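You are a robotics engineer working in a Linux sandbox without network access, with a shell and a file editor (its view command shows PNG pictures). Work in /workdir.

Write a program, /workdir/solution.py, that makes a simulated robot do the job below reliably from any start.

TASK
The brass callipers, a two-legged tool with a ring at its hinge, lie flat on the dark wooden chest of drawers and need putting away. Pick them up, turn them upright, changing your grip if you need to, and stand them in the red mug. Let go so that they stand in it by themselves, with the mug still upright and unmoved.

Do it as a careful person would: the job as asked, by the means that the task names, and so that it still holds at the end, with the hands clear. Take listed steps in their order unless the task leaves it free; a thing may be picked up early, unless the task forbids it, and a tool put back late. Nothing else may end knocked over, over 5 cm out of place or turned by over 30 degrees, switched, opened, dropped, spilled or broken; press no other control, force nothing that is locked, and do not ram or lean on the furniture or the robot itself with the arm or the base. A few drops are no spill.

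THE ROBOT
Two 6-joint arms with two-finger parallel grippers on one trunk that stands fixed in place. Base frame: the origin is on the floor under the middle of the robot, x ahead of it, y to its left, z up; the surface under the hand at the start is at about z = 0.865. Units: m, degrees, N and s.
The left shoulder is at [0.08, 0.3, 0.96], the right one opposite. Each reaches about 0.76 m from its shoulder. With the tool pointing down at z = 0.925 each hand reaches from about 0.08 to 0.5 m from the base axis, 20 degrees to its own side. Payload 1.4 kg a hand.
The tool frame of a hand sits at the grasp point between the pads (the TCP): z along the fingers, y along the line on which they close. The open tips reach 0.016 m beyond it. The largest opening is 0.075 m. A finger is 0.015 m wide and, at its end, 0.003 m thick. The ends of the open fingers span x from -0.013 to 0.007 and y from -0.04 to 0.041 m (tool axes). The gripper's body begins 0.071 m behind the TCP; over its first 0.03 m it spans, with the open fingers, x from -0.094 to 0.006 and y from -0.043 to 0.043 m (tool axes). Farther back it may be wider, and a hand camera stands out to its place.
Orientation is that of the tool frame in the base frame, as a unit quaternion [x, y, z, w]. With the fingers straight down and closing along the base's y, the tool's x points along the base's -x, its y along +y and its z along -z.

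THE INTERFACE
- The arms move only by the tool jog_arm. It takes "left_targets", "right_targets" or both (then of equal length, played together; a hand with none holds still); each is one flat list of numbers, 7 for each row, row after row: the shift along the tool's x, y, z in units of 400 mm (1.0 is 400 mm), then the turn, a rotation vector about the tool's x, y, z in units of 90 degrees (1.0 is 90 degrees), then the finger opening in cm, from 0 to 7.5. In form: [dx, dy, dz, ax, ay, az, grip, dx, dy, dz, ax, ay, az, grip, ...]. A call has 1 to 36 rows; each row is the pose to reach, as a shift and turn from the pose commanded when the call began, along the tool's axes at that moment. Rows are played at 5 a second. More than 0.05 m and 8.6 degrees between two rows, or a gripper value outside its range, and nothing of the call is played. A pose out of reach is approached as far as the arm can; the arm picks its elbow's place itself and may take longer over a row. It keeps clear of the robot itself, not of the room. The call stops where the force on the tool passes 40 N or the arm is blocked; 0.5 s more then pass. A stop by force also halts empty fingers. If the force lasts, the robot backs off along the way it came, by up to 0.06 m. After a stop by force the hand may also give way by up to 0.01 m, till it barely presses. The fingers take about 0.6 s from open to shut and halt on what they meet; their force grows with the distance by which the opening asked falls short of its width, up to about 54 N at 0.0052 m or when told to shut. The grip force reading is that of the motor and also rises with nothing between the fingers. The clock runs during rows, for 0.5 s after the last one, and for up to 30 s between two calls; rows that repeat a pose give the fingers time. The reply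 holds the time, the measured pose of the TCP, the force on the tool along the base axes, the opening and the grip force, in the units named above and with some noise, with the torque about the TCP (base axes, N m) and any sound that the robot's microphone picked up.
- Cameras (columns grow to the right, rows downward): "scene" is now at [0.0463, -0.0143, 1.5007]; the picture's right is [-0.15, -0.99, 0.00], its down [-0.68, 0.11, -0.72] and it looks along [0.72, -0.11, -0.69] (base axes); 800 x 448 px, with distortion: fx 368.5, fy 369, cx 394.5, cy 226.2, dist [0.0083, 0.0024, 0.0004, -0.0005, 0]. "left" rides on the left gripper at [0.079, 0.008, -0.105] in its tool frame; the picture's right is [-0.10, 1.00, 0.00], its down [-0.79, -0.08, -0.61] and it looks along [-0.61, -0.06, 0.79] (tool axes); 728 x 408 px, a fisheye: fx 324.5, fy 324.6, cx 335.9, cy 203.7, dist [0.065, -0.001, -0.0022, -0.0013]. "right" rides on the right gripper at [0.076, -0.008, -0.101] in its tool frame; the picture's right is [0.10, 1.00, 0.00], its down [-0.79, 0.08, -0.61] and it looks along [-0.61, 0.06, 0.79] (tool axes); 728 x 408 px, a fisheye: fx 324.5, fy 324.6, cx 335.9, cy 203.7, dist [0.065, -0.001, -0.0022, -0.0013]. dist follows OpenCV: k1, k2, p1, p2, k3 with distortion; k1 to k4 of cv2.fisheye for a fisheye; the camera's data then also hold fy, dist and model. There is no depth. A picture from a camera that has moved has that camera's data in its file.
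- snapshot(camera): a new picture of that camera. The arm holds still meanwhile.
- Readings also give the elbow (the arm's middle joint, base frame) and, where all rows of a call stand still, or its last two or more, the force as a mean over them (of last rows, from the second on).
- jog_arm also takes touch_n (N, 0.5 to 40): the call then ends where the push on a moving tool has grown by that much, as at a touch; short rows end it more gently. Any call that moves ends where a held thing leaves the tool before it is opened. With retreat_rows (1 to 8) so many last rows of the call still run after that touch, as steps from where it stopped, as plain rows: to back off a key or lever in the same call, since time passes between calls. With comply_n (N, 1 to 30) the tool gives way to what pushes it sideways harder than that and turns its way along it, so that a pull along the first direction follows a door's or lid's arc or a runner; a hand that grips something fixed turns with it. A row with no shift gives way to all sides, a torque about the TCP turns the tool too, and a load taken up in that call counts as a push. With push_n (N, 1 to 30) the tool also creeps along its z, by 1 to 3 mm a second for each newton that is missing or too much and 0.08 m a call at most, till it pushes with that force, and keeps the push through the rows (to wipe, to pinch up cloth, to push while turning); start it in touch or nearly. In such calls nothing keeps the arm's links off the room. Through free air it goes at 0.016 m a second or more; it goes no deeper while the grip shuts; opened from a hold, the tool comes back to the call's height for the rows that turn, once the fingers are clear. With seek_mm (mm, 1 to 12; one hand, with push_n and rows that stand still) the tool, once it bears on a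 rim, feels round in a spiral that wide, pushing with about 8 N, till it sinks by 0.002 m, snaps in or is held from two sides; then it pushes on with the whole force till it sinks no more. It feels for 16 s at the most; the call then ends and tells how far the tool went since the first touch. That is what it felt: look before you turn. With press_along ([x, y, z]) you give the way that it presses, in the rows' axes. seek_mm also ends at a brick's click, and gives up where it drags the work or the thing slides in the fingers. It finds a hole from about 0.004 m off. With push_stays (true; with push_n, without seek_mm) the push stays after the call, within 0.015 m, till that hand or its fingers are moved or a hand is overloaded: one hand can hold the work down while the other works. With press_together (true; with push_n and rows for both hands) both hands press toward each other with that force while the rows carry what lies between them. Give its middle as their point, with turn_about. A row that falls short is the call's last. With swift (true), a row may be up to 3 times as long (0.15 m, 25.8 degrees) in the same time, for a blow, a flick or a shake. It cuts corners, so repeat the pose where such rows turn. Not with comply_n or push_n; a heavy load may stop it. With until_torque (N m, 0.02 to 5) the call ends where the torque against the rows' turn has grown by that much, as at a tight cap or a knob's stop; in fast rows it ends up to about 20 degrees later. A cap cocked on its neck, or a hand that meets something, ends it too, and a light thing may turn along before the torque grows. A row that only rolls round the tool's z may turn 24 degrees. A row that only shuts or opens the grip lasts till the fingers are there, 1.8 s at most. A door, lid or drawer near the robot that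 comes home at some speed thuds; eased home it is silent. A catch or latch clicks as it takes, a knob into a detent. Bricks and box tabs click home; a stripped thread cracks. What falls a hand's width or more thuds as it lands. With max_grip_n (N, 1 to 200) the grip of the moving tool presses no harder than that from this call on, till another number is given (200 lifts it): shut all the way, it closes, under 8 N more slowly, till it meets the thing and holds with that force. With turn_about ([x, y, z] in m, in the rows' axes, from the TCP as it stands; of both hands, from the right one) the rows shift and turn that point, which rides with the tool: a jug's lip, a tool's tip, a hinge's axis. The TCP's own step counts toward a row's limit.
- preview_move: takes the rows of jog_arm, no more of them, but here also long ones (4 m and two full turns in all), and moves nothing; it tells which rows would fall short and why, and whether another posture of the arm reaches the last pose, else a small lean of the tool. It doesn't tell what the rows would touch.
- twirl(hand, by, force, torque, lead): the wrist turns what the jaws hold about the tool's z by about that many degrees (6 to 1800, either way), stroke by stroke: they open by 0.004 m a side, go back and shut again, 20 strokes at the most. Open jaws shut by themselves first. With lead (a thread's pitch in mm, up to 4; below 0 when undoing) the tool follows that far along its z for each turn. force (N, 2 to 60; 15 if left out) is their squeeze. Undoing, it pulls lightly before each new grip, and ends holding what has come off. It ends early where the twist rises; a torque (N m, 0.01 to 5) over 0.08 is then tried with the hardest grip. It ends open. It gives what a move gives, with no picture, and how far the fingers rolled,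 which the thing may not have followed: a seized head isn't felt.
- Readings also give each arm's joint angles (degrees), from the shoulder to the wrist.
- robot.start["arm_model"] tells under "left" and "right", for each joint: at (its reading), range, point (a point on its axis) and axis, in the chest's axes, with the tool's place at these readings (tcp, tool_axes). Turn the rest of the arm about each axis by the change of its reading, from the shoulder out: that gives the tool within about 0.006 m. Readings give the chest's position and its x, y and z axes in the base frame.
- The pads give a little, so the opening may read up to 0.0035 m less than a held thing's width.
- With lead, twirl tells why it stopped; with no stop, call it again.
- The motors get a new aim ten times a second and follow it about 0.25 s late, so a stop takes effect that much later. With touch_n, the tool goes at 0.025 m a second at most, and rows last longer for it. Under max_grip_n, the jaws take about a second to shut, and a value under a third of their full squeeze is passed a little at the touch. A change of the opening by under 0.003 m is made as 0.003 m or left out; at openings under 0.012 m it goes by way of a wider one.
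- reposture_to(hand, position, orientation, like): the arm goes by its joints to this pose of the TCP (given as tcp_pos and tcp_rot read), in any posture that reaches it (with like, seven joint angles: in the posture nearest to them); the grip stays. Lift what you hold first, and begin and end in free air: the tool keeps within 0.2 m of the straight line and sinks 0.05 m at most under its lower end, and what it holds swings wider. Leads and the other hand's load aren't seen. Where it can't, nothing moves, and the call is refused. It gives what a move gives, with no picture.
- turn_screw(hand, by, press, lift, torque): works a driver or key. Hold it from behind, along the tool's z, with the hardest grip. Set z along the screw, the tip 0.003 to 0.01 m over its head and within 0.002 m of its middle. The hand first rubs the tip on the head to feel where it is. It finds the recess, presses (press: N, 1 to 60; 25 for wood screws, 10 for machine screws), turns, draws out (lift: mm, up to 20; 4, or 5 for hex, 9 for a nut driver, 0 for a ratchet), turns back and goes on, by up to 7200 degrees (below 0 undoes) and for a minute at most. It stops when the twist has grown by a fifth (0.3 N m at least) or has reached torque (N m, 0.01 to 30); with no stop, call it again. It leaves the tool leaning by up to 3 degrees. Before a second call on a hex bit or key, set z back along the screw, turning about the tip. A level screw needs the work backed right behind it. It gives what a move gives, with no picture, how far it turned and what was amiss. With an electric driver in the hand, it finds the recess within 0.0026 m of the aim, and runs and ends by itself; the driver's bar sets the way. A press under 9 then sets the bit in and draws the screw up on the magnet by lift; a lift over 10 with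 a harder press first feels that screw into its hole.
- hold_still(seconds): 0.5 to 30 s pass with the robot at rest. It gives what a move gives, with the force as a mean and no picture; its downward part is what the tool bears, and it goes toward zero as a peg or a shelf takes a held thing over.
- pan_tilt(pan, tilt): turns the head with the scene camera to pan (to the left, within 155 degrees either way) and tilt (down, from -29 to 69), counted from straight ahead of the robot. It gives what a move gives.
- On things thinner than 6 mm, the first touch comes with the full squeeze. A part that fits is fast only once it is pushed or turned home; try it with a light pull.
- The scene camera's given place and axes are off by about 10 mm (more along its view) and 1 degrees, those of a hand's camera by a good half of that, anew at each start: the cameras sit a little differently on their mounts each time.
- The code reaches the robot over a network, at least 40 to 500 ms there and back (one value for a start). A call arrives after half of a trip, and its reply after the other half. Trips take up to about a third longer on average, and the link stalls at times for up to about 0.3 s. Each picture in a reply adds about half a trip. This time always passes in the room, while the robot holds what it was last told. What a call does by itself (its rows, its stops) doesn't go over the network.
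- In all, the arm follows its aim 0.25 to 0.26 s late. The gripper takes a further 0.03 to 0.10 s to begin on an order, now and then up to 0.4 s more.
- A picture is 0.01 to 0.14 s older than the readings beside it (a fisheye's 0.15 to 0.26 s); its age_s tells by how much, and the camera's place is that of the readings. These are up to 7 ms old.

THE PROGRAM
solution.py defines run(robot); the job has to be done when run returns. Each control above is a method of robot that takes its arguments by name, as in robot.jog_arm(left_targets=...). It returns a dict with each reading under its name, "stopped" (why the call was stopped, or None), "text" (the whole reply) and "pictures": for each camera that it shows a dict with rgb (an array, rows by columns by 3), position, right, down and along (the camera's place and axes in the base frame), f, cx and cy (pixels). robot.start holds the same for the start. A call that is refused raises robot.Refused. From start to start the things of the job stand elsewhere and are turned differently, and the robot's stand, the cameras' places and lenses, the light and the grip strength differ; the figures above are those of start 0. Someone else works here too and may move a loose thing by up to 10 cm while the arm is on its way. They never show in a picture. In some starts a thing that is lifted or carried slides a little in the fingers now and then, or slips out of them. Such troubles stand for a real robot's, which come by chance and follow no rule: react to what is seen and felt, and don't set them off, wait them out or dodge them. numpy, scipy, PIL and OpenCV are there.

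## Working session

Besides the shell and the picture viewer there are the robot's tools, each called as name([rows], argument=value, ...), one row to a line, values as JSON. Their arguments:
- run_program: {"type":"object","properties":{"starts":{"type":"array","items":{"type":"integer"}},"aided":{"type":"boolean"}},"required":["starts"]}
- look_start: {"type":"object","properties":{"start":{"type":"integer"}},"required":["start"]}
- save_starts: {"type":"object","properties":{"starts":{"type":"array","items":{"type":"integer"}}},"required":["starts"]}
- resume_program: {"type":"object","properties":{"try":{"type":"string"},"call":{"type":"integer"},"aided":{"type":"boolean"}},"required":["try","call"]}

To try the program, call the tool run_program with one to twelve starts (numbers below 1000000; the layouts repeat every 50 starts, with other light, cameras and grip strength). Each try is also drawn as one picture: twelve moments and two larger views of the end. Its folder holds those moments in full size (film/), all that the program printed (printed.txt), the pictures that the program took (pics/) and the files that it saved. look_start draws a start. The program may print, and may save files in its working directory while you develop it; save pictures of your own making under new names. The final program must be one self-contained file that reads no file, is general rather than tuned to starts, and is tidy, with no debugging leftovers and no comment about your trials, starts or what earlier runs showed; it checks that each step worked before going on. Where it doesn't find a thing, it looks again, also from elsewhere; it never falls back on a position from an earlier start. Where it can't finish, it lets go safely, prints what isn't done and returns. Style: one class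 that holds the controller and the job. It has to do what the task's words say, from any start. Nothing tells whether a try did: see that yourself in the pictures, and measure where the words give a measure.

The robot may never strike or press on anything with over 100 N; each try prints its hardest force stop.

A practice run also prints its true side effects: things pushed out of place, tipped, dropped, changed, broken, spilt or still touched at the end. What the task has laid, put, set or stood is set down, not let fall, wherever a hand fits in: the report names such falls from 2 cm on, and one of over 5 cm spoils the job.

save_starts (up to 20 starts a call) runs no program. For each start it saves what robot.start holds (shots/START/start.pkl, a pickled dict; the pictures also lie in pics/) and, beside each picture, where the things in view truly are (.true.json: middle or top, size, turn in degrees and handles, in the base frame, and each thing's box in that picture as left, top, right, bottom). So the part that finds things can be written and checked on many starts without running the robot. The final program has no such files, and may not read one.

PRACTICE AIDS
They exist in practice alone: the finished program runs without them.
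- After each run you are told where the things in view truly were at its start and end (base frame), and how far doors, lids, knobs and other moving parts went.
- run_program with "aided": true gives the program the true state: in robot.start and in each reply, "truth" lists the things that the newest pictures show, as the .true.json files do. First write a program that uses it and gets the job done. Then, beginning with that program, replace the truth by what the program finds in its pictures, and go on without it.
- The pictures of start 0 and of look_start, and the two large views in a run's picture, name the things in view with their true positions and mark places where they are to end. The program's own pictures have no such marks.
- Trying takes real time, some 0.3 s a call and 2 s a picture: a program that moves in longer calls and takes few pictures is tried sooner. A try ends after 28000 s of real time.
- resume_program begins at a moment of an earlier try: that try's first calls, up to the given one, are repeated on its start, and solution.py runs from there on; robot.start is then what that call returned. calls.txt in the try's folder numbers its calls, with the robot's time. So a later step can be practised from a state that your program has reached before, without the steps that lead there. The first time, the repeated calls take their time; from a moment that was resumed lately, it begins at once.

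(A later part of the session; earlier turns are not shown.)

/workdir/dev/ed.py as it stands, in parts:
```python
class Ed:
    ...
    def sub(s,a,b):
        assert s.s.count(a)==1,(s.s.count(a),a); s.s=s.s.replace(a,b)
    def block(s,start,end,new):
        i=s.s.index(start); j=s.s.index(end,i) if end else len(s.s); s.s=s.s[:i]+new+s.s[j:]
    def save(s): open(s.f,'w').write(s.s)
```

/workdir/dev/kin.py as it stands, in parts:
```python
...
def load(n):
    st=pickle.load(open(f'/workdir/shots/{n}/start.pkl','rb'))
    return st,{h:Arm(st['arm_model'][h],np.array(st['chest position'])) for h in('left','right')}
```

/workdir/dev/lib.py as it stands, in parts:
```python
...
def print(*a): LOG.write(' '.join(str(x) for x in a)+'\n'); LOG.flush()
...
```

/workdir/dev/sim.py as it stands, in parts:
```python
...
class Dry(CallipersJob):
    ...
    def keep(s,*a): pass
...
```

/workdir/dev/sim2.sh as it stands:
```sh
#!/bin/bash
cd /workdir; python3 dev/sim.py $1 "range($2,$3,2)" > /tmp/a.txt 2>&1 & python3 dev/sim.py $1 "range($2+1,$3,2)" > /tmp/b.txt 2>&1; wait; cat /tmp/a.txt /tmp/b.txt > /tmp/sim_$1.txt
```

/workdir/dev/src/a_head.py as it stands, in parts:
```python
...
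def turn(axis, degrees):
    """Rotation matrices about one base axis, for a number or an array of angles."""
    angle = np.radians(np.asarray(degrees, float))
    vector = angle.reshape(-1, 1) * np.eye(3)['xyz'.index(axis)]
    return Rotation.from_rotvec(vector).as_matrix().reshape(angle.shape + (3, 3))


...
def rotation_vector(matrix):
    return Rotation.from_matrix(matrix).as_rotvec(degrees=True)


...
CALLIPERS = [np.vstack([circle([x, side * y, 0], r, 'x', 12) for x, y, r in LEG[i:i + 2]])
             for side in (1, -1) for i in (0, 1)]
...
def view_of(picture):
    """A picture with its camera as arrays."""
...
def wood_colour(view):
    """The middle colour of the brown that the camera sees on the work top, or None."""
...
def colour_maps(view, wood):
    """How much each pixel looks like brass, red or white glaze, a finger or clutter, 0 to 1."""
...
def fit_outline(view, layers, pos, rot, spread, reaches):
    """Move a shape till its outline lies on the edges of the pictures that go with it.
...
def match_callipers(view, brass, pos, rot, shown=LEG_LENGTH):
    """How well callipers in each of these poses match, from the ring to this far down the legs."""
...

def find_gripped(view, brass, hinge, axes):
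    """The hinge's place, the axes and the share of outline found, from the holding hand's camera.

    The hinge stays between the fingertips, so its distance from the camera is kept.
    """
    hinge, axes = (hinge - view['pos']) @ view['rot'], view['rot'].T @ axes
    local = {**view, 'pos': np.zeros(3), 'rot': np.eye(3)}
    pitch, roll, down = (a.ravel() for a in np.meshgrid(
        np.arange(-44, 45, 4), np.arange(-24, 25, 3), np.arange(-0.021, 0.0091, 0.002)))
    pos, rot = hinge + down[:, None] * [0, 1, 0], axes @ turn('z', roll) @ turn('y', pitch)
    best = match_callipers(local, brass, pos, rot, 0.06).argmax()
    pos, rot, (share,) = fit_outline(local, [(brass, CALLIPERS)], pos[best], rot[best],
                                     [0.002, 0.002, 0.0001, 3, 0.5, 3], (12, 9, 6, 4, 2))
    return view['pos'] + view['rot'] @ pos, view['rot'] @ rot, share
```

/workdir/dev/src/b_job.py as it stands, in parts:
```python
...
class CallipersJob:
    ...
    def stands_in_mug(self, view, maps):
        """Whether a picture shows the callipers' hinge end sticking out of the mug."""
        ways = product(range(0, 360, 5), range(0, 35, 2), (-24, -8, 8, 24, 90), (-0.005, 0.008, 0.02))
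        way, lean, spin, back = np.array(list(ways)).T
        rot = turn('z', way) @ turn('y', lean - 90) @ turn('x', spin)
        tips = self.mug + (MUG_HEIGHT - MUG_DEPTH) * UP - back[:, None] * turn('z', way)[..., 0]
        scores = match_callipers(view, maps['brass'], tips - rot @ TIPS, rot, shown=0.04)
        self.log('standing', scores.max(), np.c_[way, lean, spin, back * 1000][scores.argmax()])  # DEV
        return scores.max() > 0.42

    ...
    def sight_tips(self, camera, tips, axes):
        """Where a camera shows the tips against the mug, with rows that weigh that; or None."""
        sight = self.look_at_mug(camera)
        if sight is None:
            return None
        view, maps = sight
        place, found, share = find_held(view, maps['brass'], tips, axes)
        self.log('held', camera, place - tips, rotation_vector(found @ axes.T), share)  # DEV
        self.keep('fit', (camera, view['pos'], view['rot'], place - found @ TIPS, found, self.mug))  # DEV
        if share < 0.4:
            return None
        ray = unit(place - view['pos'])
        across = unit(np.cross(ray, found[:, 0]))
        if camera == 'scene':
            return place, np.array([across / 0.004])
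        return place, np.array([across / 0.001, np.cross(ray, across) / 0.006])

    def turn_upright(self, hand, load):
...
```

```bash
cd /workdir; ls runs | tail -30; grep -h '^gripped' runs/01[5-7]*/log.txt | awk '{print $NF}' | sort -n | awk '{a[NR]=$1} END{print NR, a[1], a[int(NR*0.1)], a[int(NR*0.25)], a[int(NR/2)], a[int(NR*0.9)]}'; for d in runs/01[5-7]*; do echo $d; grep -h '^gripped' $d/log.txt | cut -c9-; done | head -170
```

```text
012_start8
013_start28
013_start3
013_start4
014_start11
014_start3
014_start4
014_start7
015_start0
015_start1
015_start2
015_start4
015_start5
015_start7
016_start10
016_start12
016_start13
016_start14
016_start15
016_start6
016_start8
016_start9
017_start16
017_start17
017_start18
017_start19
017_start20
017_start21
017_start22
017_start28
148 0.023 0.296 0.377 0.435 0.485
runs/015_start0
[0.8, -0.2, 0.6]mm [-1.1696, 1.5921, 0.1394] 0.496
[0.2, -1.0, 0.2]mm [-2.6, -4.1, -0.3] 0.351
[3.6, -0.7, 2.8]mm [-1.2, 4.1, 0.2] 0.441
[1.8, 0.3, 1.4]mm [1.9, 2.1, -0.4] 0.477
[1.0, -0.0, 0.8]mm [-1.8, 1.4, 0.1] 0.480
[0.2, 0.3, 0.2]mm [0.3156, -0.6792, -0.1647] 0.510
[1.1, 0.3, 0.8]mm [1.7, 1.0, -0.5] 0.430
[-3.7, -1.4, -2.7]mm [3.0, 42.2, -20.0] 0.063
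runs/015_start1
[0.8, -0.7, 0.7]mm [1.0, -0.5, 2.3] 0.467
[1.4, -0.8, 1.2]mm [0.3, -0.9, 2.4] 0.465
[1.7, -0.1, 1.3]mm [0.2, -0.4, 2.5] 0.463
[1.8, 0.1, 1.4]mm [0.9, -0.3, 2.3] 0.460
[1.4, -0.3, 1.1]mm [1.9, -0.3, 2.4] 0.462
[2.0, 0.3, 1.5]mm [1.4, -0.1, 2.3] 0.460
[1.4, -0.3, 1.1]mm [1.3, -0.6, 2.4] 0.405
[-1.6, -0.2, -1.2]mm [1.0, 43.5, -16.4] 0.023
runs/015_start2
[0.7, -0.6, 0.6]mm [1.1, 0.3, 2.2] 0.439
[0.8, -0.2, 0.6]mm [-2.1, 0.5, 2.3] 0.431
[3.6, -0.7, 2.8]mm [-0.7, 5.3, 2.2] 0.331
[2.9, -0.3, 2.3]mm [-0.7, 4.5, 2.2] 0.361
[1.0, -0.4, 0.8]mm [1.4, 1.5, 1.9] 0.402
[1.3, -0.1, 1.0]mm [1.3, 1.5, 2.0] 0.408
[1.1, -0.4, 0.8]mm [1.3, 1.1, 2.0] 0.408
[11.8, -1.8, 9.2]mm [-3.0, 42.9, 6.9] 0.025
runs/015_start4
[0.5, 0.4, 0.4]mm [0.5237, 0.804, -0.9236] 0.427
[2.1, 0.7, 1.6]mm [-0.5, 1.7, -1.0] 0.405
[0.7, 0.9, 0.5]mm [-1.6, -4.1, -1.8] 0.370
[1.1, 0.5, 0.8]mm [-2.2, 0.0, -0.8] 0.453
[1.2, 0.7, 0.8]mm [-2.1, -0.1, -0.9] 0.457
[0.8, 0.3, 0.6]mm [-1.8, -0.4, -0.9] 0.444
[1.0, 0.4, 0.8]mm [-2.4, -0.4, -0.9] 0.356
[-3.0, -0.6, -2.3]mm [5.0, 42.7, -21.7] 0.068
runs/015_start5
[0.7, -0.3, 0.6]mm [2.2, 0.3, 1.0] 0.474
[0.9, 0.1, 0.7]mm [-1.5085, -0.7348, 1.4032] 0.506
[0.9, 0.3, 0.7]mm [2.8, 0.0, 0.9] 0.478
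[1.3, 0.3, 1.0]mm [1.3727, 0.0554, 1.0223] 0.473
[1.0, 0.3, 0.8]mm [2.8, 0.2, 0.9] 0.475
[0.8, 0.3, 0.6]mm [2.8, -0.0, 0.9] 0.480
[0.7, -0.1, 0.5]mm [2.7, 0.1, 1.0] 0.473
[1.4, 0.2, 1.1]mm [-2.0, -0.7, 1.5] 0.341
[-3.7, -0.3, -2.9]mm [5.6, 43.8, -23.8] 0.040
runs/015_start7
[0.8, 0.1, 0.6]mm [2.7, -0.3, 0.9] 0.469
[1.0, -0.5, 0.8]mm [-2.2, -0.4, 1.3] 0.472
[0.9, -0.0, 0.7]mm [2.7, 0.2, 0.5] 0.472
[0.8, -0.1, 0.6]mm [2.3, -0.0, 0.5] 0.477
[0.8, -0.0, 0.6]mm [2.3, 0.3, 0.6] 0.484
[0.8, -0.1, 0.6]mm [2.3, 0.3, 0.6] 0.477
[1.2, -0.1, 0.9]mm [2.2, 0.5, 0.7] 0.485
[12.4, -1.6, 9.7]mm [-4.9, 37.1, 6.9] 0.072
runs/016_start10
[0.2, 0.1, 0.2]mm [2.4, -0.3, 0.6] 0.407
[1.0, -0.1, 0.8]mm [-2.7, -2.6, 2.7] 0.482
[1.1, -0.1, 0.9]mm [0.6, -2.1, 2.8] 0.482
[0.9, 0.0, 0.7]mm [0.5, -2.1, 3.0] 0.464
[0.9, 0.1, 0.7]mm [0.8, -2.2, 2.7] 0.474
[0.9, 0.3, 0.7]mm [0.5, -2.1, 3.0] 0.470
runs/016_start12
[0.4, -0.5, 0.3]mm [0.1485, 0.1651, -0.0004] 0.433
[1.8, -0.5, 1.4]mm [-2.6, -2.4, -0.2] 0.399
[2.2, -0.7, 1.7]mm [-2.7, -1.0, 0.3] 0.407
[1.9, -1.0, 1.6]mm [-2.7, -1.3, 0.3] 0.427
[2.1, -0.9, 1.6]mm [-2.9, -1.1, 0.2] 0.399
runs/016_start13
[0.7, 0.2, 0.5]mm [2.7, -0.4, 0.1] 0.449
[2.1, 0.6, 1.6]mm [-0.4427, -0.7462, 0.3158] 0.474
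[2.2, 0.9, 1.6]mm [0.2073, -0.1401, 0.2526] 0.458
[3.3, -0.1, 2.6]mm [0.9, 1.8, 0.1] 0.412
[2.5, -0.2, 2.0]mm [0.5937, 0.2442, 0.287] 0.435
runs/016_start14
[0.2, 0.5, 0.1]mm [2.5, 0.1, 0.6] 0.446
[1.3, 0.3, 1.0]mm [-1.7, -0.3, 1.2] 0.486
[1.4, 0.9, 1.0]mm [-1.1726, -1.0853, 1.3113] 0.457
[1.8, 1.4, 1.3]mm [-1.1, -4.2, 0.5] 0.398
runs/016_start15
[0.9, -0.2, 0.7]mm [0.5207, 0.6824, -0.2799] 0.485
[0.6, -0.3, 0.5]mm [-0.2138, 0.2744, -0.2562] 0.477
[0.7, -0.3, 0.5]mm [-2.5, -4.3, -0.8] 0.365
[0.4, 0.0, 0.3]mm [0.7417, -0.5329, -0.3664] 0.441
[1.2, 0.1, 0.9]mm [-2.8, -0.1, -0.1] 0.438
runs/016_start6
[0.2, 0.3, 0.2]mm [1.2, -0.1, 1.8] 0.454
[2.0, -0.2, 1.5]mm [-2.0, -0.9, 2.0] 0.480
[3.6, -0.5, 2.8]mm [-3.9, 0.8, 1.9] 0.377
[2.8, 0.2, 2.2]mm [-2.4, -5.2, 1.4] 0.370
[2.6, -0.4, 2.0]mm [-2.6, -0.4, 2.0] 0.387
runs/016_start8
[1.2, -0.5, 1.0]mm [1.3618, 0.6102, 1.0814] 0.521
[2.0, 0.3, 1.5]mm [-1.5115, -0.1963, 1.4348] 0.526
[2.3, 0.2, 1.8]mm [-1.224, -0.2125, 1.4278] 0.512
[1.7, 0.2, 1.3]mm [-1.7, -0.2, 1.5] 0.501
[2.9, -0.1, 2.2]mm [-3.5, 1.7, 1.7] 0.478
runs/016_start9
[0.7, 0.5, 0.5]mm [3.3, 1.3, -0.3] 0.477
[2.3, -0.1, 1.7]mm [-2.0, 0.9, 1.4] 0.489
[2.7, 0.4, 2.1]mm [0.9728, 1.2851, 1.1357] 0.475
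[2.6, 0.8, 1.9]mm [1.6, 1.2, 1.0] 0.466
[2.3, 0.6, 1.8]mm [1.6, 1.7, 1.1] 0.471
runs/017_start16
[1.3, 0.2, 1.0]mm [-0.7594, 0.3158, 0.4613] 0.451
[2.5, 0.5, 1.9]mm [-0.8134, -0.3776, 0.4774] 0.424
[3.0, -0.3, 2.3]mm [-2.4, -6.7, 0.2] 0.352
[8.8, -0.7, 6.8]mm [-1.6, 3.1, 0.0] 0.299
[-4.4, 1.0, -3.5]mm [-1.1, -7.5, 0.1] 0.326
[0.1, -0.1, 0.1]mm [-1.8, 0.3, 0.2] 0.296
[-6.2, -1.7, -4.7]mm [-3.7, -6.3, 1.6] 0.274
[-4.7, -0.5, -3.6]mm [-2.2, -3.4, 1.2] 0.287
[-3.8, -0.3, -2.9]mm [-1.8, -2.8, 0.9] 0.284
[0.2, 0.4, 0.1]mm [-2.2, 1.2, 0.1] 0.274
[-5.8, -1.1, -4.4]mm [-3.2, -6.2, 1.6] 0.282
[0.7, 0.5, 0.5]mm [-0.197, 1.0971, -0.4184] 0.286
[0.0, 1.5, -0.1]mm [0.6, 1.8, -0.7] 0.405
[0.4, 1.6, 0.2]mm [-0.8, 2.5, -0.6] 0.424
runs/017_start17
[-0.5, 0.7, -0.4]mm [2.0, 0.8, 0.1] 0.438
[0.7, 0.2, 0.5]mm [-1.3398, 1.0058, 0.8367] 0.388
[0.8, -0.3, 0.6]mm [-0.546, 0.0508, 0.6212] 0.376
[0.4, -0.8, 0.4]mm [-0.4619, 0.8513, 0.7078] 0.384
[0.5, -0.8, 0.5]mm [-0.9549, 0.871, 0.8489] 0.392
runs/017_start18
[1.0, -0.3, 0.8]mm [2.2, -0.3, 1.1] 0.500
[2.0, -0.3, 1.6]mm [-1.6, -0.4, 1.4] 0.503
[4.6, 0.2, 3.5]mm [-3.7, 3.1, 1.4] 0.465
[3.1, 0.0, 2.4]mm [-3.5, 1.2, 1.4] 0.475
[4.7, -0.0, 3.6]mm [-3.5, 3.5, 1.3] 0.447
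runs/017_start19
[0.5, 0.3, 0.4]mm [0.8, 0.4, 1.8] 0.458
[0.5, -0.4, 0.4]mm [1.4, 0.6, 1.6] 0.468
[0.5, 0.5, 0.4]mm [-2.0, 0.4, 2.1] 0.435
[1.5, 0.9, 1.1]mm [-2.0, -3.6, 1.3] 0.363
[0.8, 0.6, 0.5]mm [-1.9, 0.7, 2.0] 0.411
runs/017_start20
[1.5, 0.8, 1.1]mm [1.9, -0.2, 4.6] 0.487
[1.4, -0.1, 1.1]mm [-2.5, -1.0, 5.1] 0.485
[1.7, -0.0, 1.3]mm [3.2, -3.2, 4.7] 0.457
[2.3, 0.4, 1.7]mm [-1.6, -6.5, 4.8] 0.427
[1.6, 0.1, 1.2]mm [-3.3, 7.7, 0.4] 0.412
[-3.2, -0.7, -2.4]mm [-3.8, -5.4, 0.8] 0.439
[-1.3, -1.7, -0.9]mm [-4.2, -6.1, 1.6] 0.304
runs/017_start21
[1.2, 0.3, 0.9]mm [0.9268, 0.1841, -0.6242] 0.372
[2.2, 0.2, 1.7]mm [-0.6831, 0.0139, -0.4746] 0.411
[2.8, 1.0, 2.1]mm [-0.8851, -1.3073, -0.2276] 0.380
[2.4, 0.3, 1.8]mm [-2.5, -1.5, -0.0] 0.381
[2.2, -0.1, 1.7]mm [-1.9, -2.1, -0.4] 0.374
runs/017_start22
[0.2, 0.5, 0.1]mm [3.5, -0.1, -0.3] 0.428
[0.8, 0.4, 0.6]mm [2.5, 0.9, -0.8] 0.412
[0.4, 0.5, 0.3]mm [1.5912, -0.2383, -1.224] 0.439
[1.2, 0.5, 0.9]mm [0.7796, -1.0626, -1.0897] 0.451
[7.2, -1.9, 5.7]mm [0.3, 9.9, -0.3] 0.281
[-6.1, 2.4, -4.9]mm [-0.2, -10.5, -1.0] 0.444
[0.2, -0.5, 0.2]mm [-2.1, -5.9, -1.1] 0.372
[0.0, -0.3, 0.0]mm [-0.2682, -0.4845, -0.1716] 0.418
[-0.4, -0.3, -0.3]mm [-2.7, -1.7, -0.0] 0.407
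runs/017_start28
[0.9, 0.0, 0.7]mm [1.8, 1.2, 0.0] 0.485
[3.8, 0.3, 2.9]mm [-1.5, 5.5, 0.1] 0.379
[7.0, -0.5, 5.4]mm [-1.6, 10.3, 0.6] 0.303
[-4.4, 0.3, -3.4]mm [-3.0, -15.2, -0.2] 0.367
[-0.5, 0.1, -0.4]mm [-2.5, 5.8, 0.9] 0.425
[3.8, -0.5, 3.0]mm [0.6, 13.3, 0.4] 0.310
[-3.2, 0.4, -2.5]mm [-2.5, -1.1, 0.2] 0.321
[-1.9, 0.2, -1.5]mm [0.8, -4.1, 0.0] 0.366
[-2.0, 0.3, -1.6]mm [-2.9, -3.0, 0.4] 0.396
```

```bash
cd /workdir; head -30 dev/v2.py; cat > dev/own2.py <<'EOF'
import sys,glob,pickle,time; sys.path.insert(0,'/workdir/dev')
from v2 import *
def both(view, brass, hinge, axes):
    h, a = (hinge - view['pos']) @ view['rot'], view['rot'].T @ axes
    local = {**view, 'pos': np.zeros(3), 'rot': np.eye(3)}
    p, r, (s,) = fit_outline(local, [(brass, CALLIPERS)], h, a, [0.002, 0.002, 0.0001, 3, 0.5, 3], (9, 6, 4, 2))
    P,R,sh=find_gripped(view,brass,hinge,axes)
    return (np.linalg.norm(p-h)*1000, np.linalg.norm(rotation_vector(r@a.T)), s), (np.linalg.norm(P-hinge)*1000, np.linalg.norm(rotation_vector(R@axes.T)), sh), (P,R)
rng=np.random.default_rng(0)
for d in sorted(glob.glob(f'/workdir/runs/{sys.argv[1]}*')):
    K=pickle.load(open(d+'/keep.pkl','rb')); print(d); wood=None; load=None
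    for tag,x in K:
        if tag=='snap':
            last=x
            if x['camera']=='right':
                v=view_of(x['picture']); w=wood_colour(v); wood=wood if w is None else w
                st=x['state']; tp=np.array(st['right_tcp_pos']); tr=Rotation.from_quat(st['right_tcp_rot']).as_matrix()
                if tp[2]<0.89: load=None
        if tag=='fit' and x[5] is None and x[0]=='right':
            v['pos']=x[1]; m=colour_maps(v,wood)
            if load is None: load=((x[3]-tp)@tr, tr.T@x[4]); continue
            l,g,_=both(v,m['brass'],tp+tr@load[0],tr@load[1])
            s=' %d  true: local %.1f %.1f %.2f  global %.1f %.1f %.2f'%(last['n'],*l,*g)
            ang=rng.choice([-15,15]); l,g,_=both(v,m['brass'],tp+tr@load[0],tr@load[1]@turn('y',ang))
            s+=' | %d: local %.1f %.1f %.2f  global %.1f %.1f %.2f'%(ang,*l,*g)
            print(s,flush=True)
EOF
(python3 dev/own2.py 017_start1 > /tmp/o1.txt 2>&1 &  python3 dev/own2.py 017_start2 > /tmp/o2.txt 2>&1; wait); cat /tmp/o1.txt /tmp/o2.txt
```

```text
import sys,time,pickle,json; sys.path.insert(0,'/workdir/dev/src')
from a_head import *
def draw(v,layers,P,R,centre,r,size=500):
    u=project(v,np.asarray(centre)); z=size/(2*r)
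    M=np.array([[z,0,size/2-z*u[0]],[0,z,size/2-z*u[1]]])
    im=cv2.warpAffine(v['rgb'],M,(size,size),flags=cv2.INTER_CUBIC).clip(0,255).astype(np.uint8)
    for parts in layers:
        pts,n=silhouette(v,parts,P,R); px=project(v,carry(pts,P,R))
        for p in px*z+M[:,2]: cv2.circle(im,tuple(np.rint(p*16).astype(int).tolist()),16,(0,255,255),-1,cv2.LINE_AA,4)
    return im
if __name__=='__main__':
  ims=[]
  for run,ids in (('003_start0',(3,6,9)),('006_start4',(2,6,20)),('008_start4',(12,14,17,19,23))):
    L=pickle.load(open(f'/workdir/runs/{run}/log.pkl','rb'))
    for i in ids:
        r=L[i][1]; v=view_of(r['pictures']['right']); m=colour_maps(v); t=[x for x in r['truth'] if 'callip' in x['name']][0]
        y0=t['yaw']+90; h=np.array(t['centre'])+0.04*turn('z',y0)[:,0]
        sc,p,yaw=search_callipers(v,m['brass'],(h[0]-.06,h[0]+.06),(h[1]-.06,h[1]+.06),y0+np.arange(-30,31,2))
        if p is None: print(run,i,'none'); continue
        P,R,sh=fit_outline(v,[(m['brass'],CALLIPERS)],p,turn('z',yaw),[.02,.02,.012,3,3,5],(12,10,7,5,3,2))
        print(run,i,'%.2f'%sc,np.round((p-h)*1000),yaw-y0,np.round((P-h)*1000,1),np.round(rotation_vector(R@turn('z',-y0)),1),np.round(sh,2))
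        c=P-0.045*R[:,0]; ext=np.linalg.norm(project(v,P+0.05*R[:,0])-project(v,P-0.135*R[:,0]))
        ims.append(draw(v,[CALLIPERS],P,R,c,min(170,ext*0.62),400))
  while len(ims)%4: ims.append(ims[0]*0)
  cv2.imwrite('/workdir/dev/z.png',np.vstack([np.hstack(ims[i:i+4]) for i in range(0,len(ims),4)])[...,::-1])
/workdir/runs/017_start16
 47  true: local 1.5 0.9 0.42  global 2.4 1.6 0.41 | 15: local 1.7 15.5 0.42  global 2.3 14.7 0.41
 49  true: local 2.3 6.8 0.36  global 3.0 6.7 0.34 | 15: local 1.7 6.3 0.17  global 3.0 19.9 0.30
 59  true: local 1.7 2.3 0.39  global 2.3 7.2 0.37 | 15: local 2.0 16.7 0.39  global 2.3 21.9 0.36
 64  true: local 2.4 6.8 0.34  global 3.1 4.3 0.30 | -15: local 2.1 7.1 0.36  global 3.2 12.0 0.30
 72  true: local 1.8 2.0 0.37  global 9.7 3.7 0.29 | -15: local 1.7 7.3 0.36  global 9.9 19.1 0.29
 82  true: local 2.0 2.2 0.39  global 3.2 5.0 0.29 | -15: local 2.0 7.2 0.38  global 3.2 11.8 0.29
 84  true: local 2.5 6.7 0.35  global 2.5 4.7 0.30 | -15: local 2.0 7.0 0.36  global 2.6 11.5 0.31
 87  true: local 2.6 6.5 0.34  global 2.9 4.6 0.29 | -15: local 2.3 7.4 0.36  global 3.0 11.9 0.30
 95  true: local 1.9 6.7 0.37  global 9.4 3.3 0.30 | -15: local 1.5 7.3 0.37  global 9.4 18.1 0.30
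 103  true: local 2.7 6.7 0.35  global 3.1 4.5 0.30 | 15: local 1.5 6.4 0.18  global 3.1 18.7 0.29
 107  true: local 2.3 6.8 0.35  global 2.8 4.4 0.30 | 15: local 2.2 13.4 0.24  global 2.8 18.7 0.29
 115  true: local 2.1 1.7 0.40  global 7.9 6.3 0.32 | 15: local 2.5 16.2 0.39  global 9.9 6.7 0.32
 125  true: local 2.1 2.0 0.44  global 2.2 3.5 0.44 | 15: local 3.0 15.5 0.42  global 2.6 16.8 0.43
/workdir/runs/017_start17
 60  true: local 1.2 0.3 0.39  global 1.5 3.7 0.39 | 15: local 1.4 14.7 0.39  global 1.5 15.5 0.39
 62  true: local 1.7 0.8 0.37  global 1.8 0.8 0.36 | 15: local 1.0 3.9 0.20  global 2.0 15.6 0.35
 70  true: local 1.7 0.3 0.38  global 2.0 0.6 0.37 | 15: local 1.5 12.9 0.30  global 3.6 12.1 0.36
 81  true: local 1.9 0.3 0.40  global 2.0 0.6 0.39 | 15: local 1.8 14.3 0.41  global 1.9 14.8 0.39
/workdir/runs/017_start18
 41  true: local 1.1 0.2 0.51  global 0.8 4.2 0.51 | 15: local 1.3 14.8 0.51  global 0.8 15.0 0.51
 43  true: local 1.4 0.1 0.52  global 2.2 3.7 0.49 | 15: local 1.8 14.8 0.51  global 2.2 15.3 0.49
 52  true: local 1.0 0.1 0.51  global 1.7 3.7 0.50 | 15: local 1.4 14.6 0.51  global 1.7 15.4 0.50
 63  true: local 1.6 0.3 0.51  global 2.9 3.7 0.47 | -15: local 1.3 15.1 0.51  global 2.8 16.7 0.47
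/workdir/runs/017_start19
 74  true: local 0.6 0.3 0.47  global 0.6 0.2 0.47 | 15: local 0.7 14.8 0.46  global 0.7 14.8 0.47
 76  true: local 0.4 0.2 0.44  global 0.3 3.3 0.43 | 15: local 0.4 14.6 0.43  global 0.3 15.4 0.44
 83  true: local 0.5 0.3 0.43  global 0.8 3.5 0.39 | -15: local 0.7 9.4 0.37  global 0.6 14.0 0.41
 94  true: local 0.3 0.3 0.41  global 0.5 3.2 0.41 | -15: local 0.4 14.7 0.41  global 0.4 15.2 0.41
/workdir/runs/017_start20
 49  true: local 1.0 0.7 0.48  global 0.9 4.4 0.48 | 15: local 0.9 15.7 0.49  global 0.9 16.6 0.47
 51  true: local 0.9 2.1 0.45  global 1.0 2.6 0.46 | 15: local 1.0 17.0 0.45  global 1.0 18.3 0.44
 59  true: local 0.6 2.1 0.43  global 0.5 8.3 0.42 | 15: local 0.8 17.0 0.43  global 1.1 21.7 0.43
 63  true: local 0.4 2.3 0.46  global 0.7 4.9 0.45 | -15: local 0.5 12.0 0.46  global 0.6 13.2 0.46
 66  true: local 1.7 2.3 0.46  global 1.6 8.0 0.42 | -15: local 2.1 7.1 0.43  global 1.6 8.5 0.42
 78  true: local 1.2 6.2 0.40  global 1.6 7.1 0.39 | -15: local 0.7 7.0 0.40  global 1.6 9.8 0.39
/workdir/runs/017_start21
 48  true: local 1.2 0.4 0.41  global 1.2 2.6 0.41 | -15: local 1.2 14.5 0.41  global 1.2 14.6 0.41
 50  true: local 2.0 1.8 0.38  global 2.0 1.8 0.38 | -15: local 2.0 11.9 0.38  global 2.1 13.5 0.38
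 57  true: local 1.5 1.7 0.37  global 1.6 3.7 0.38 | -15: local 1.5 11.7 0.38  global 1.6 13.7 0.38
 68  true: local 1.4 1.8 0.37  global 1.4 3.4 0.37 | 15: local 0.2 7.2 0.20  global 1.4 17.3 0.38
/workdir/runs/017_start22
 171  true: local 0.9 0.9 0.45  global 0.9 0.9 0.45 | 15: local 1.2 14.9 0.44  global 1.0 15.7 0.44
 173  true: local 1.5 0.8 0.45  global 8.0 8.9 0.28 | 15: local 1.6 15.4 0.45  global 8.0 6.1 0.28
 176  true: local 0.7 0.7 0.45  global 0.9 3.2 0.45 | 15: local 0.8 15.2 0.44  global 0.9 16.0 0.45
 180  true: local 0.6 1.9 0.39  global 1.3 6.4 0.37 | 15: local 0.8 15.9 0.40  global 1.4 21.3 0.37
 189  true: local 0.9 1.2 0.41  global 3.6 5.2 0.37 | 15: local 0.9 15.6 0.42  global 1.0 16.2 0.42
 199  true: local 0.4 2.3 0.41  global 0.5 3.4 0.41 | 15: local 0.6 16.6 0.41  global 0.5 17.5 0.41
/workdir/runs/017_start28
 60  true: local 1.1 0.3 0.45  global 1.2 3.1 0.45 | 15: local 1.2 14.5 0.45  global 1.2 15.2 0.45
 62  true: local 0.5 1.2 0.40  global 3.5 3.6 0.35 | 15: local 0.6 15.7 0.43  global 3.4 17.9 0.33
 65  true: local 1.6 1.0 0.41  global 5.5 3.1 0.36 | 15: local 1.8 15.6 0.42  global 8.0 6.9 0.33
 68  true: local 0.8 1.0 0.40  global 5.0 5.7 0.35 | 15: local 1.0 15.7 0.41  global 5.0 11.2 0.35
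 75  true: local 0.9 1.1 0.41  global 7.1 7.5 0.31 | -15: local 0.7 7.9 0.39  global 7.3 22.7 0.31
 80  true: local 2.3 1.9 0.44  global 4.0 8.5 0.30 | 15: local 2.0 16.5 0.44  global 2.4 10.4 0.33
 87  true: local 1.3 1.3 0.43  global 7.1 7.3 0.32 | 15: local 1.4 16.0 0.43  global 7.6 7.0 0.31
 98  true: local 1.4 1.2 0.45  global 4.1 4.9 0.40 | -15: local 0.8 7.7 0.40  global 5.0 20.3 0.35
```

```bash
cd /workdir; for d in runs/01[5-7]*; do echo "$d $(grep -h '^posts' $d/log.txt | head -1 | cut -c7-) $(grep -h '^held left' $d/log.txt | awk '{printf "%s ", $NF}')"; done; cat dev/sim.py | head -120
```

```text
runs/015_start0 (((110, 33), (110, 42), (105, 33)), ((65, 42), (70, 33), (70, 42))) 0.738 0.777 0.845 0.826 
runs/015_start1 (((110, 33), (110, 42), (105, 33)), ((65, 42), (70, 42), (75, 33))) 0.725 0.704 0.736 0.746 
runs/015_start2 (((110, 33), (110, 42), (105, 33)), ((65, 42), (70, 33), (70, 42))) 0.707 0.708 0.741 0.829 
runs/015_start4 (((85, 42), (80, 42), (75, 42)), ((40, 42), (45, 42), (50, 33))) 0.669 0.729 0.792 0.799 
runs/015_start5 (((110, 33), (110, 42), (105, 33)), ((65, 42), (70, 33), (70, 42))) 0.696 0.720 0.761 0.800 0.782 0.765 
runs/015_start7 (((115, 33), (115, 42), (110, 33)), ((70, 42), (75, 33), (75, 42))) 0.740 0.722 0.759 0.795 
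runs/016_start10 (((115, 33), (115, 42), (110, 33)), ((70, 42), (75, 33), (75, 42))) 0.697 0.730 0.748 0.747 0.710 0.741 
runs/016_start12 (((85, 33), (85, 42), (80, 33)), ((40, 42), (45, 42), (50, 33))) 0.687 0.783 0.774 0.667 
runs/016_start13 (((120, 33), (120, 42), (115, 33)), ((75, 42), (80, 33), (80, 42))) 0.651 0.689 0.775 0.746 
runs/016_start14 (((85, 33), (85, 42), (80, 33)), ((40, 42), (45, 42), (50, 33))) 0.840 0.811 
runs/016_start15 (((90, 33), (90, 42), (85, 33)), ((45, 42), (50, 33), (50, 42))) 0.709 0.764 0.796 0.790 
runs/016_start6 (((90, 33), (90, 42), (85, 33)), ((45, 42), (50, 42), (55, 33))) 0.699 0.824 0.826 0.789 
runs/016_start8 (((85, 33), (85, 42), (80, 33)), ((40, 42), (45, 33), (45, 42))) 0.825 0.781 0.848 0.839 
runs/016_start9 (((115, 33), (115, 42), (110, 33)), ((70, 42), (75, 33), (75, 42))) 0.714 0.733 0.775 0.801 
runs/017_start16 (((90, 33), (90, 42), (85, 33)), ((45, 42), (50, 33), (50, 42))) 0.369 0.461 0.779 0.530 0.743 0.841 0.631 0.486 0.779 0.803 0.474 0.514 0.806 0.794 0.466 
runs/017_start17 (((120, 33), (120, 42), (115, 33)), ((85, 42), (90, 42), (95, 42))) 0.665 0.656 0.699 0.636 
runs/017_start18 (((85, 33), (85, 42), (80, 33)), ((40, 42), (45, 42), (50, 33))) 0.779 0.859 0.794 0.749 
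runs/017_start19 (((90, 33), (90, 42), (85, 33)), ((45, 42), (50, 33), (50, 42))) 0.749 0.791 0.828 0.838 
runs/017_start20 (((90, 33), (90, 42), (85, 33)), ((45, 42), (50, 33), (50, 42))) 0.809 0.808 0.783 0.752 
runs/017_start21 (((95, 33), (95, 42), (90, 33)), ((50, 42), (55, 42), (60, 33))) 0.695 0.831 0.810 0.813 
runs/017_start22 (((85, 42), (80, 42), (90, 42)), ((40, 42), (45, 42), (50, 33))) 0.642 0.775 0.810 0.786 
runs/017_start28 (((90, 33), (90, 42), (85, 33)), ((45, 42), (50, 33), (50, 42))) 0.745 0.867 0.786 0.819 0.824 0.860 
# kinematic dry run of the job's logic on made-up layouts (perfect arm and perception)
import os; os.environ['OMP_NUM_THREADS']=os.environ['OPENBLAS_NUM_THREADS']='1'
import sys,time,pickle,types,io,contextlib
exec(open('/workdir/dev/src/a_head.py').read()+open('/workdir/dev/src/b_job.py').read())
def elbow(hand,pos,rot):
    wrist=pos+rot@WRIST-SHOULDER[hand]; T=turn('z',heading(wrist)); z=(T.T@rot)[:,2]; pitch=np.arctan2(z[0],z[2])
    out=np.hypot(*wrist[:2])-0.02-0.074*np.sin(pitch); rise=wrist[2]-0.074*np.cos(pitch); u,l=0.264,0.2523
    c=np.clip((out**2+rise**2-u*u-l*l)/(2*u*l),-1,1); sh=np.arctan2(out,rise)-np.arctan2(l*np.sin(np.arccos(c)),u+l*c)
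    return SHOULDER[hand]+T@[0.02+u*np.sin(sh),0,u*np.cos(sh)]
class Fake:
    class Refused(Exception): pass
    def __init__(s,w):
        s.w=w; s.p={h:(np.array([0.306,0.3*k,0.885]),orient(0,0)) for h,k in SIDE.items()}; s.gap={h:0.075 for h in SIDE}; s.held=None; s.start=s.read(''); s.worst=1
    def read(s,text):
        r={'stopped':None,'text':text,'head pan, tilt':(0,55)}
        for h in SIDE:
            p,R=s.p[h]; p=p.copy(); p[2]+=max(0,TOP-(p+R@PINCH)[2])
            if s.held and s.held[0]==h:
                t=p+R@(s.held[1]+s.held[2]@TIPS)
                if (R@s.held[2])[2,0]>0.8 and np.linalg.norm(t[:2]-s.w['mug'][:2])<0.03: p[2]+=max(0,TOP+0.007-t[2])
            r[h+'_tcp_pos']=p; r[h+'_tcp_rot']=Rotation.from_matrix(R).as_quat(); r[h+'_finger_gap']=s.gap[h]; r[h+'_elbow']=elbow(h,p,R)
        return r
    def jog_arm(s,max_grip_n=None,**kw):
        (k,rows),=kw.items(); h=k.split('_')[0]; p0,R0=s.p[h]; text=''
        for row in np.reshape(rows,(-1,7)):
            p,R=p0+R0@row[:3]*0.4,R0@rotation(row[3:6]*90)
            if joint_margin(h,p,R)<-1: text='out of reach'
            s.p[h]=p,R
        r=s.read(text); p=r[h+'_tcp_pos']; w=s.w
        if row[6]==0 and not s.held:
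            s.held=(h,(w['hinge']-p)@R,R.T@w['axes']); s.gap[h]=0.021 if np.linalg.norm((p+R@PINCH-w['hinge'])[:2])<0.012 else 0.008
        if s.held and s.held[0]==h:
            w['hinge'],w['axes']=p+R@s.held[1],R@s.held[2]
            if row[6]>0: s.held=None
        if row[6]>0: s.gap[h]=row[6]/100
        return s.read(text)
    def pan_tilt(s,**k): return s.read('')
class Dry(CallipersJob):
    notes=[]
    def log(s,*a):
        if a[0]=='posts': s.posts='%s/%s'%(a[1][1][0],a[1][0][0])
        if a[0]=='plan': s.notes.append('%s %s f%d t%d ->%s yaw %.0f (%.1f)'%(a[2][0][0],(a[2][1][:2]*1000).round().astype(int).tolist(),a[2][2],a[2][3],(a[3][-1]).round(2).tolist(),a[4][1],a[1]))
    def keep(s,*a): pass
    def look(s,c): return None,{'white':None}
    def note_mug(s,*a):
        w=s.robot.w; s.mug=w['mug']; ways=turn('z',w['handle']+np.array([-10,0,10]))[:,:2,0]
        s.columns=np.array([[*s.mug[:2],MUG_RADIUS,TOP+MUG_HEIGHT]]+[[*(s.mug[:2]+way*o),0.013,TOP+0.087] for way in ways for o in (0.05,0.065)]); return True
    def look_at_mug(s,c): s.note_mug(); return s.look(c)
    def stands_in_mug(s,*a): return s.robot.w['axes'][2,0]>0.8
    def find_lying(s,*a):
        w=s.robot.w; return None if s.stands_in_mug() else (np.r_[w['hinge'][:2],LYING_HEIGHT],heading(w['axes'][:,0]))
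    def map_top(s,*a):
        w=s.robot.w; g=plane_grid(MAP_XS,MAP_YS,TOP); s.map_origin=g[0,0]; u,v=g[...,0]-w['cx'],g[...,1]-w['cy']
        t=((abs(u+0.08)<0.014)&(v<-0.105)&(v>-0.22))|(np.hypot(u+0.08,v+0.25)<0.05)|(np.hypot(u+0.09,v+0.4)<0.05)|(np.hypot(g[...,0]-s.mug[0],g[...,1]-s.mug[1])<0.04)|((u>0.055)&(v>-0.01))|(u>0.26)|(v>0.31)
        own=carry(CALLIPERS_BALLS[:,:3],w['hinge'],w['axes']); t&=(np.linalg.norm(g[...,None,:]-own,axis=-1)-CALLIPERS_BALLS[:,3]).min(-1)>0.018
        s.clutter=ndimage.distance_transform_edt(~t)*0.003; s.pale=0*s.clutter
    def inspect(s,*a): w=s.robot.w; return w['hinge'].copy(),w['axes']
    follow=inspect
    def feel_load(s,hand,load): return load
    def sight_tips(s,camera,tips,axes): return tips,np.eye(3)/0.001
    def hover(s,hand,load):
        r=CallipersJob.hover(s,hand,load)
        s.notes.append('%s lean %.0f grip %.0f posts %s'%(hand,np.degrees(np.arcsin((s.pose(hand)[1]@load[1])[2,2])),np.degrees(np.arcsin(load[1][2,0])),s.posts if r else 'NOWATCH')); return r
def world(seed,mode):
    g=np.random.default_rng(seed); cx,cy=g.choice([0.523,0.573,0.623]),g.choice([-0.02,-0.07,-0.12])
    while True:
        mug=np.array([cx+g.uniform(-0.175,-0.01),cy+g.uniform(0.076,0.246),TOP]); hinge=np.array([cx+0.0345,cy,LYING_HEIGHT]); yaw=0.; handle=g.uniform(0,360)
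        d=turn('z',g.uniform(0,360))[:,0]*g.uniform(0.04,0.1)
        if mode=='cal': hinge+=d; yaw=g.uniform(-20,20)
        if mode=='mug': mug+=d
        if mode=='drop': hinge[:2]=cx+g.uniform(-0.19,0.03),cy+g.uniform(-0.08,0.2); yaw=g.uniform(-180,180)
        pts=carry(CALLIPERS_BALLS[:,:3],hinge,turn('z',yaw)); hd=mug+turn('z',handle)[:,0]*0.065
        if (np.linalg.norm((pts-mug)[:,:2],axis=1)-CALLIPERS_BALLS[:,3]).min()>0.05 and np.linalg.norm((pts-hd)[:,:2],axis=1).min()>0.025 and mug[0]>cx-0.18 and mug[1]<cy+0.26 and pts[:,0].min()>cx-0.23 and not ((abs(pts[:,0]-cx+0.08)<0.025)&(pts[:,1]<cy-0.095)).any(): break
    return dict(cx=cx,cy=cy,mug=mug,hinge=hinge,axes=turn('z',yaw),handle=handle)
if __name__=='__main__':
  mode=sys.argv[1]
  for seed in eval(sys.argv[2]):
    w=world(seed,mode); d='%d c(%.2f,%.2f) mug(%.2f,%.2f,%.0f) cal(%.2f,%.2f,%.0f)'%(seed,w['cx'],w['cy'],*w['mug'][:2],w['handle'],*w['hinge'][:2],heading(w['axes'][:,0]))
    front_edge=lambda v:w['cx']-0.22; shelf_corner=lambda *a:np.array([w['cx']-0.09,w['cy']+0.305])
    j=Dry(Fake(w)); j.notes=['']; o=io.StringIO(); t0=time.time()
    with contextlib.redirect_stdout(o): j.run()
    out=o.getvalue().strip().split('\n'); ok=out[-1].startswith('The callipers stand')
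    print('ok  ' if ok and len(out)==1 else 'OK* ' if ok else 'FAIL',d,' | '.join(j.notes),sorted(set(x[9:] for x in out[:-1])) or '','%.0fs'%(time.time()-t0),flush=True)
```

```bash
cd /workdir; cp -r dev/src dev/src_v5; cat > /tmp/e.py <<'EOF'
import sys; sys.path.insert(0,'/workdir/dev')
from ed import Ed
e=Ed('a_head.py')
e.block('def find_gripped','', '''def find_gripped(view, brass, hinge, axes):
    """The hinge's place, the axes and the share of outline found, from the holding hand's camera.

    The hinge stays between the fingertips, so its distance from the camera is kept.  A pose far
    from the given one has to fit clearly better than one close to it.
    """
    hinge, axes = (hinge - view['pos']) @ view['rot'], view['rot'].T @ axes
    local = {**view, 'pos': np.zeros(3), 'rot': np.eye(3)}
    pitch, roll, down = (a.ravel() for a in np.meshgrid(
        np.arange(-44, 45, 4), np.arange(-24, 25, 3), np.arange(-0.021, 0.0091, 0.002)))
    pos, rot = hinge + down[:, None] * [0, 1, 0], axes @ turn('z', roll) @ turn('y', pitch)
    best = match_callipers(local, brass, pos, rot, 0.06).argmax()
    close, far = (fit_outline(local, [(brass, CALLIPERS)], *guess,
                              [0.002, 0.002, 0.0001, 3, 0.5, 3], (9, 9, 6, 4, 2))
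                  for guess in ((hinge, axes), (pos[best], rot[best])))
    pos, rot, (share,) = far if far[2][0] > close[2][0] + 0.06 else close
    return view['pos'] + view['rot'] @ pos, view['rot'] @ rot, share
''')
e.save()
e=Ed('b_job.py')
e.sub("return scores.max() > 0.42","return scores.max() > 0.5")
e.sub("""        return place, np.array([across / 0.001, np.cross(ray, across) / 0.006])
""","""        blur = np.interp(share, (0.4, 0.65), (3, 1))
        return place, np.array([across / 0.001, np.cross(ray, across) / 0.006]) / blur
""")
e.save()
EOF
python3 /tmp/e.py; dev/build.sh; grep -h '^standing' runs/01[5-7]*/log.txt | awk '{print $2}' | sort -n | tr '\n' ' '
```

```text
1344 solution.py
0.065 0.074 0.079 0.089 0.092 0.094 0.094 0.094 0.095 0.100 0.104 0.104 0.110 0.112 0.120 0.122 0.124 0.143 0.146 0.147 0.149 0.153 0.188 0.190 0.192 0.192 0.193 0.195 0.196 0.198 0.202 0.203 0.207 0.208 0.212 0.227 0.232 0.232 0.235 0.237 0.239 0.246 0.254 0.257 0.292 0.295 0.299 0.308 0.311 0.346 0.353 0.356 0.359 0.360 0.360 0.360 0.361 0.368 0.381 0.385 0.387 0.394 0.408 0.425 0.438 0.441 0.468 0.513 0.517 0.520 0.538 0.560 0.564 0.581 0.586 0.588 0.591 0.605 0.613 0.615 0.618 0.630 0.641 0.641 0.644 0.644 0.654 0.678 0.680 0.681 0.693 0.769 0.821 0.864 0.878 0.883 0.912 0.934 
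```

```bash
cd /workdir; time dev/sim2.sh cal 0 40; cut -c1-4 /tmp/sim_cal.txt | sort | uniq -c; grep -v '^ok' /tmp/sim_cal.txt | cut -c1-400
```

```text
      1 OK* 
     39 ok  
OK*  30 c(0.52,-0.02) mug(0.37,0.12,213) cal(0.56,0.06,16)  | r [-90, -20] f0 t18 ->[0.47, 0.04] yaw 16 (2.0) | left lean 11 grip 10 posts (45, 42)/(90, 33) ['the left arm fell short'] 6s
real	1m4.666s
user	1m47.793s
sys	0m6.960s
```

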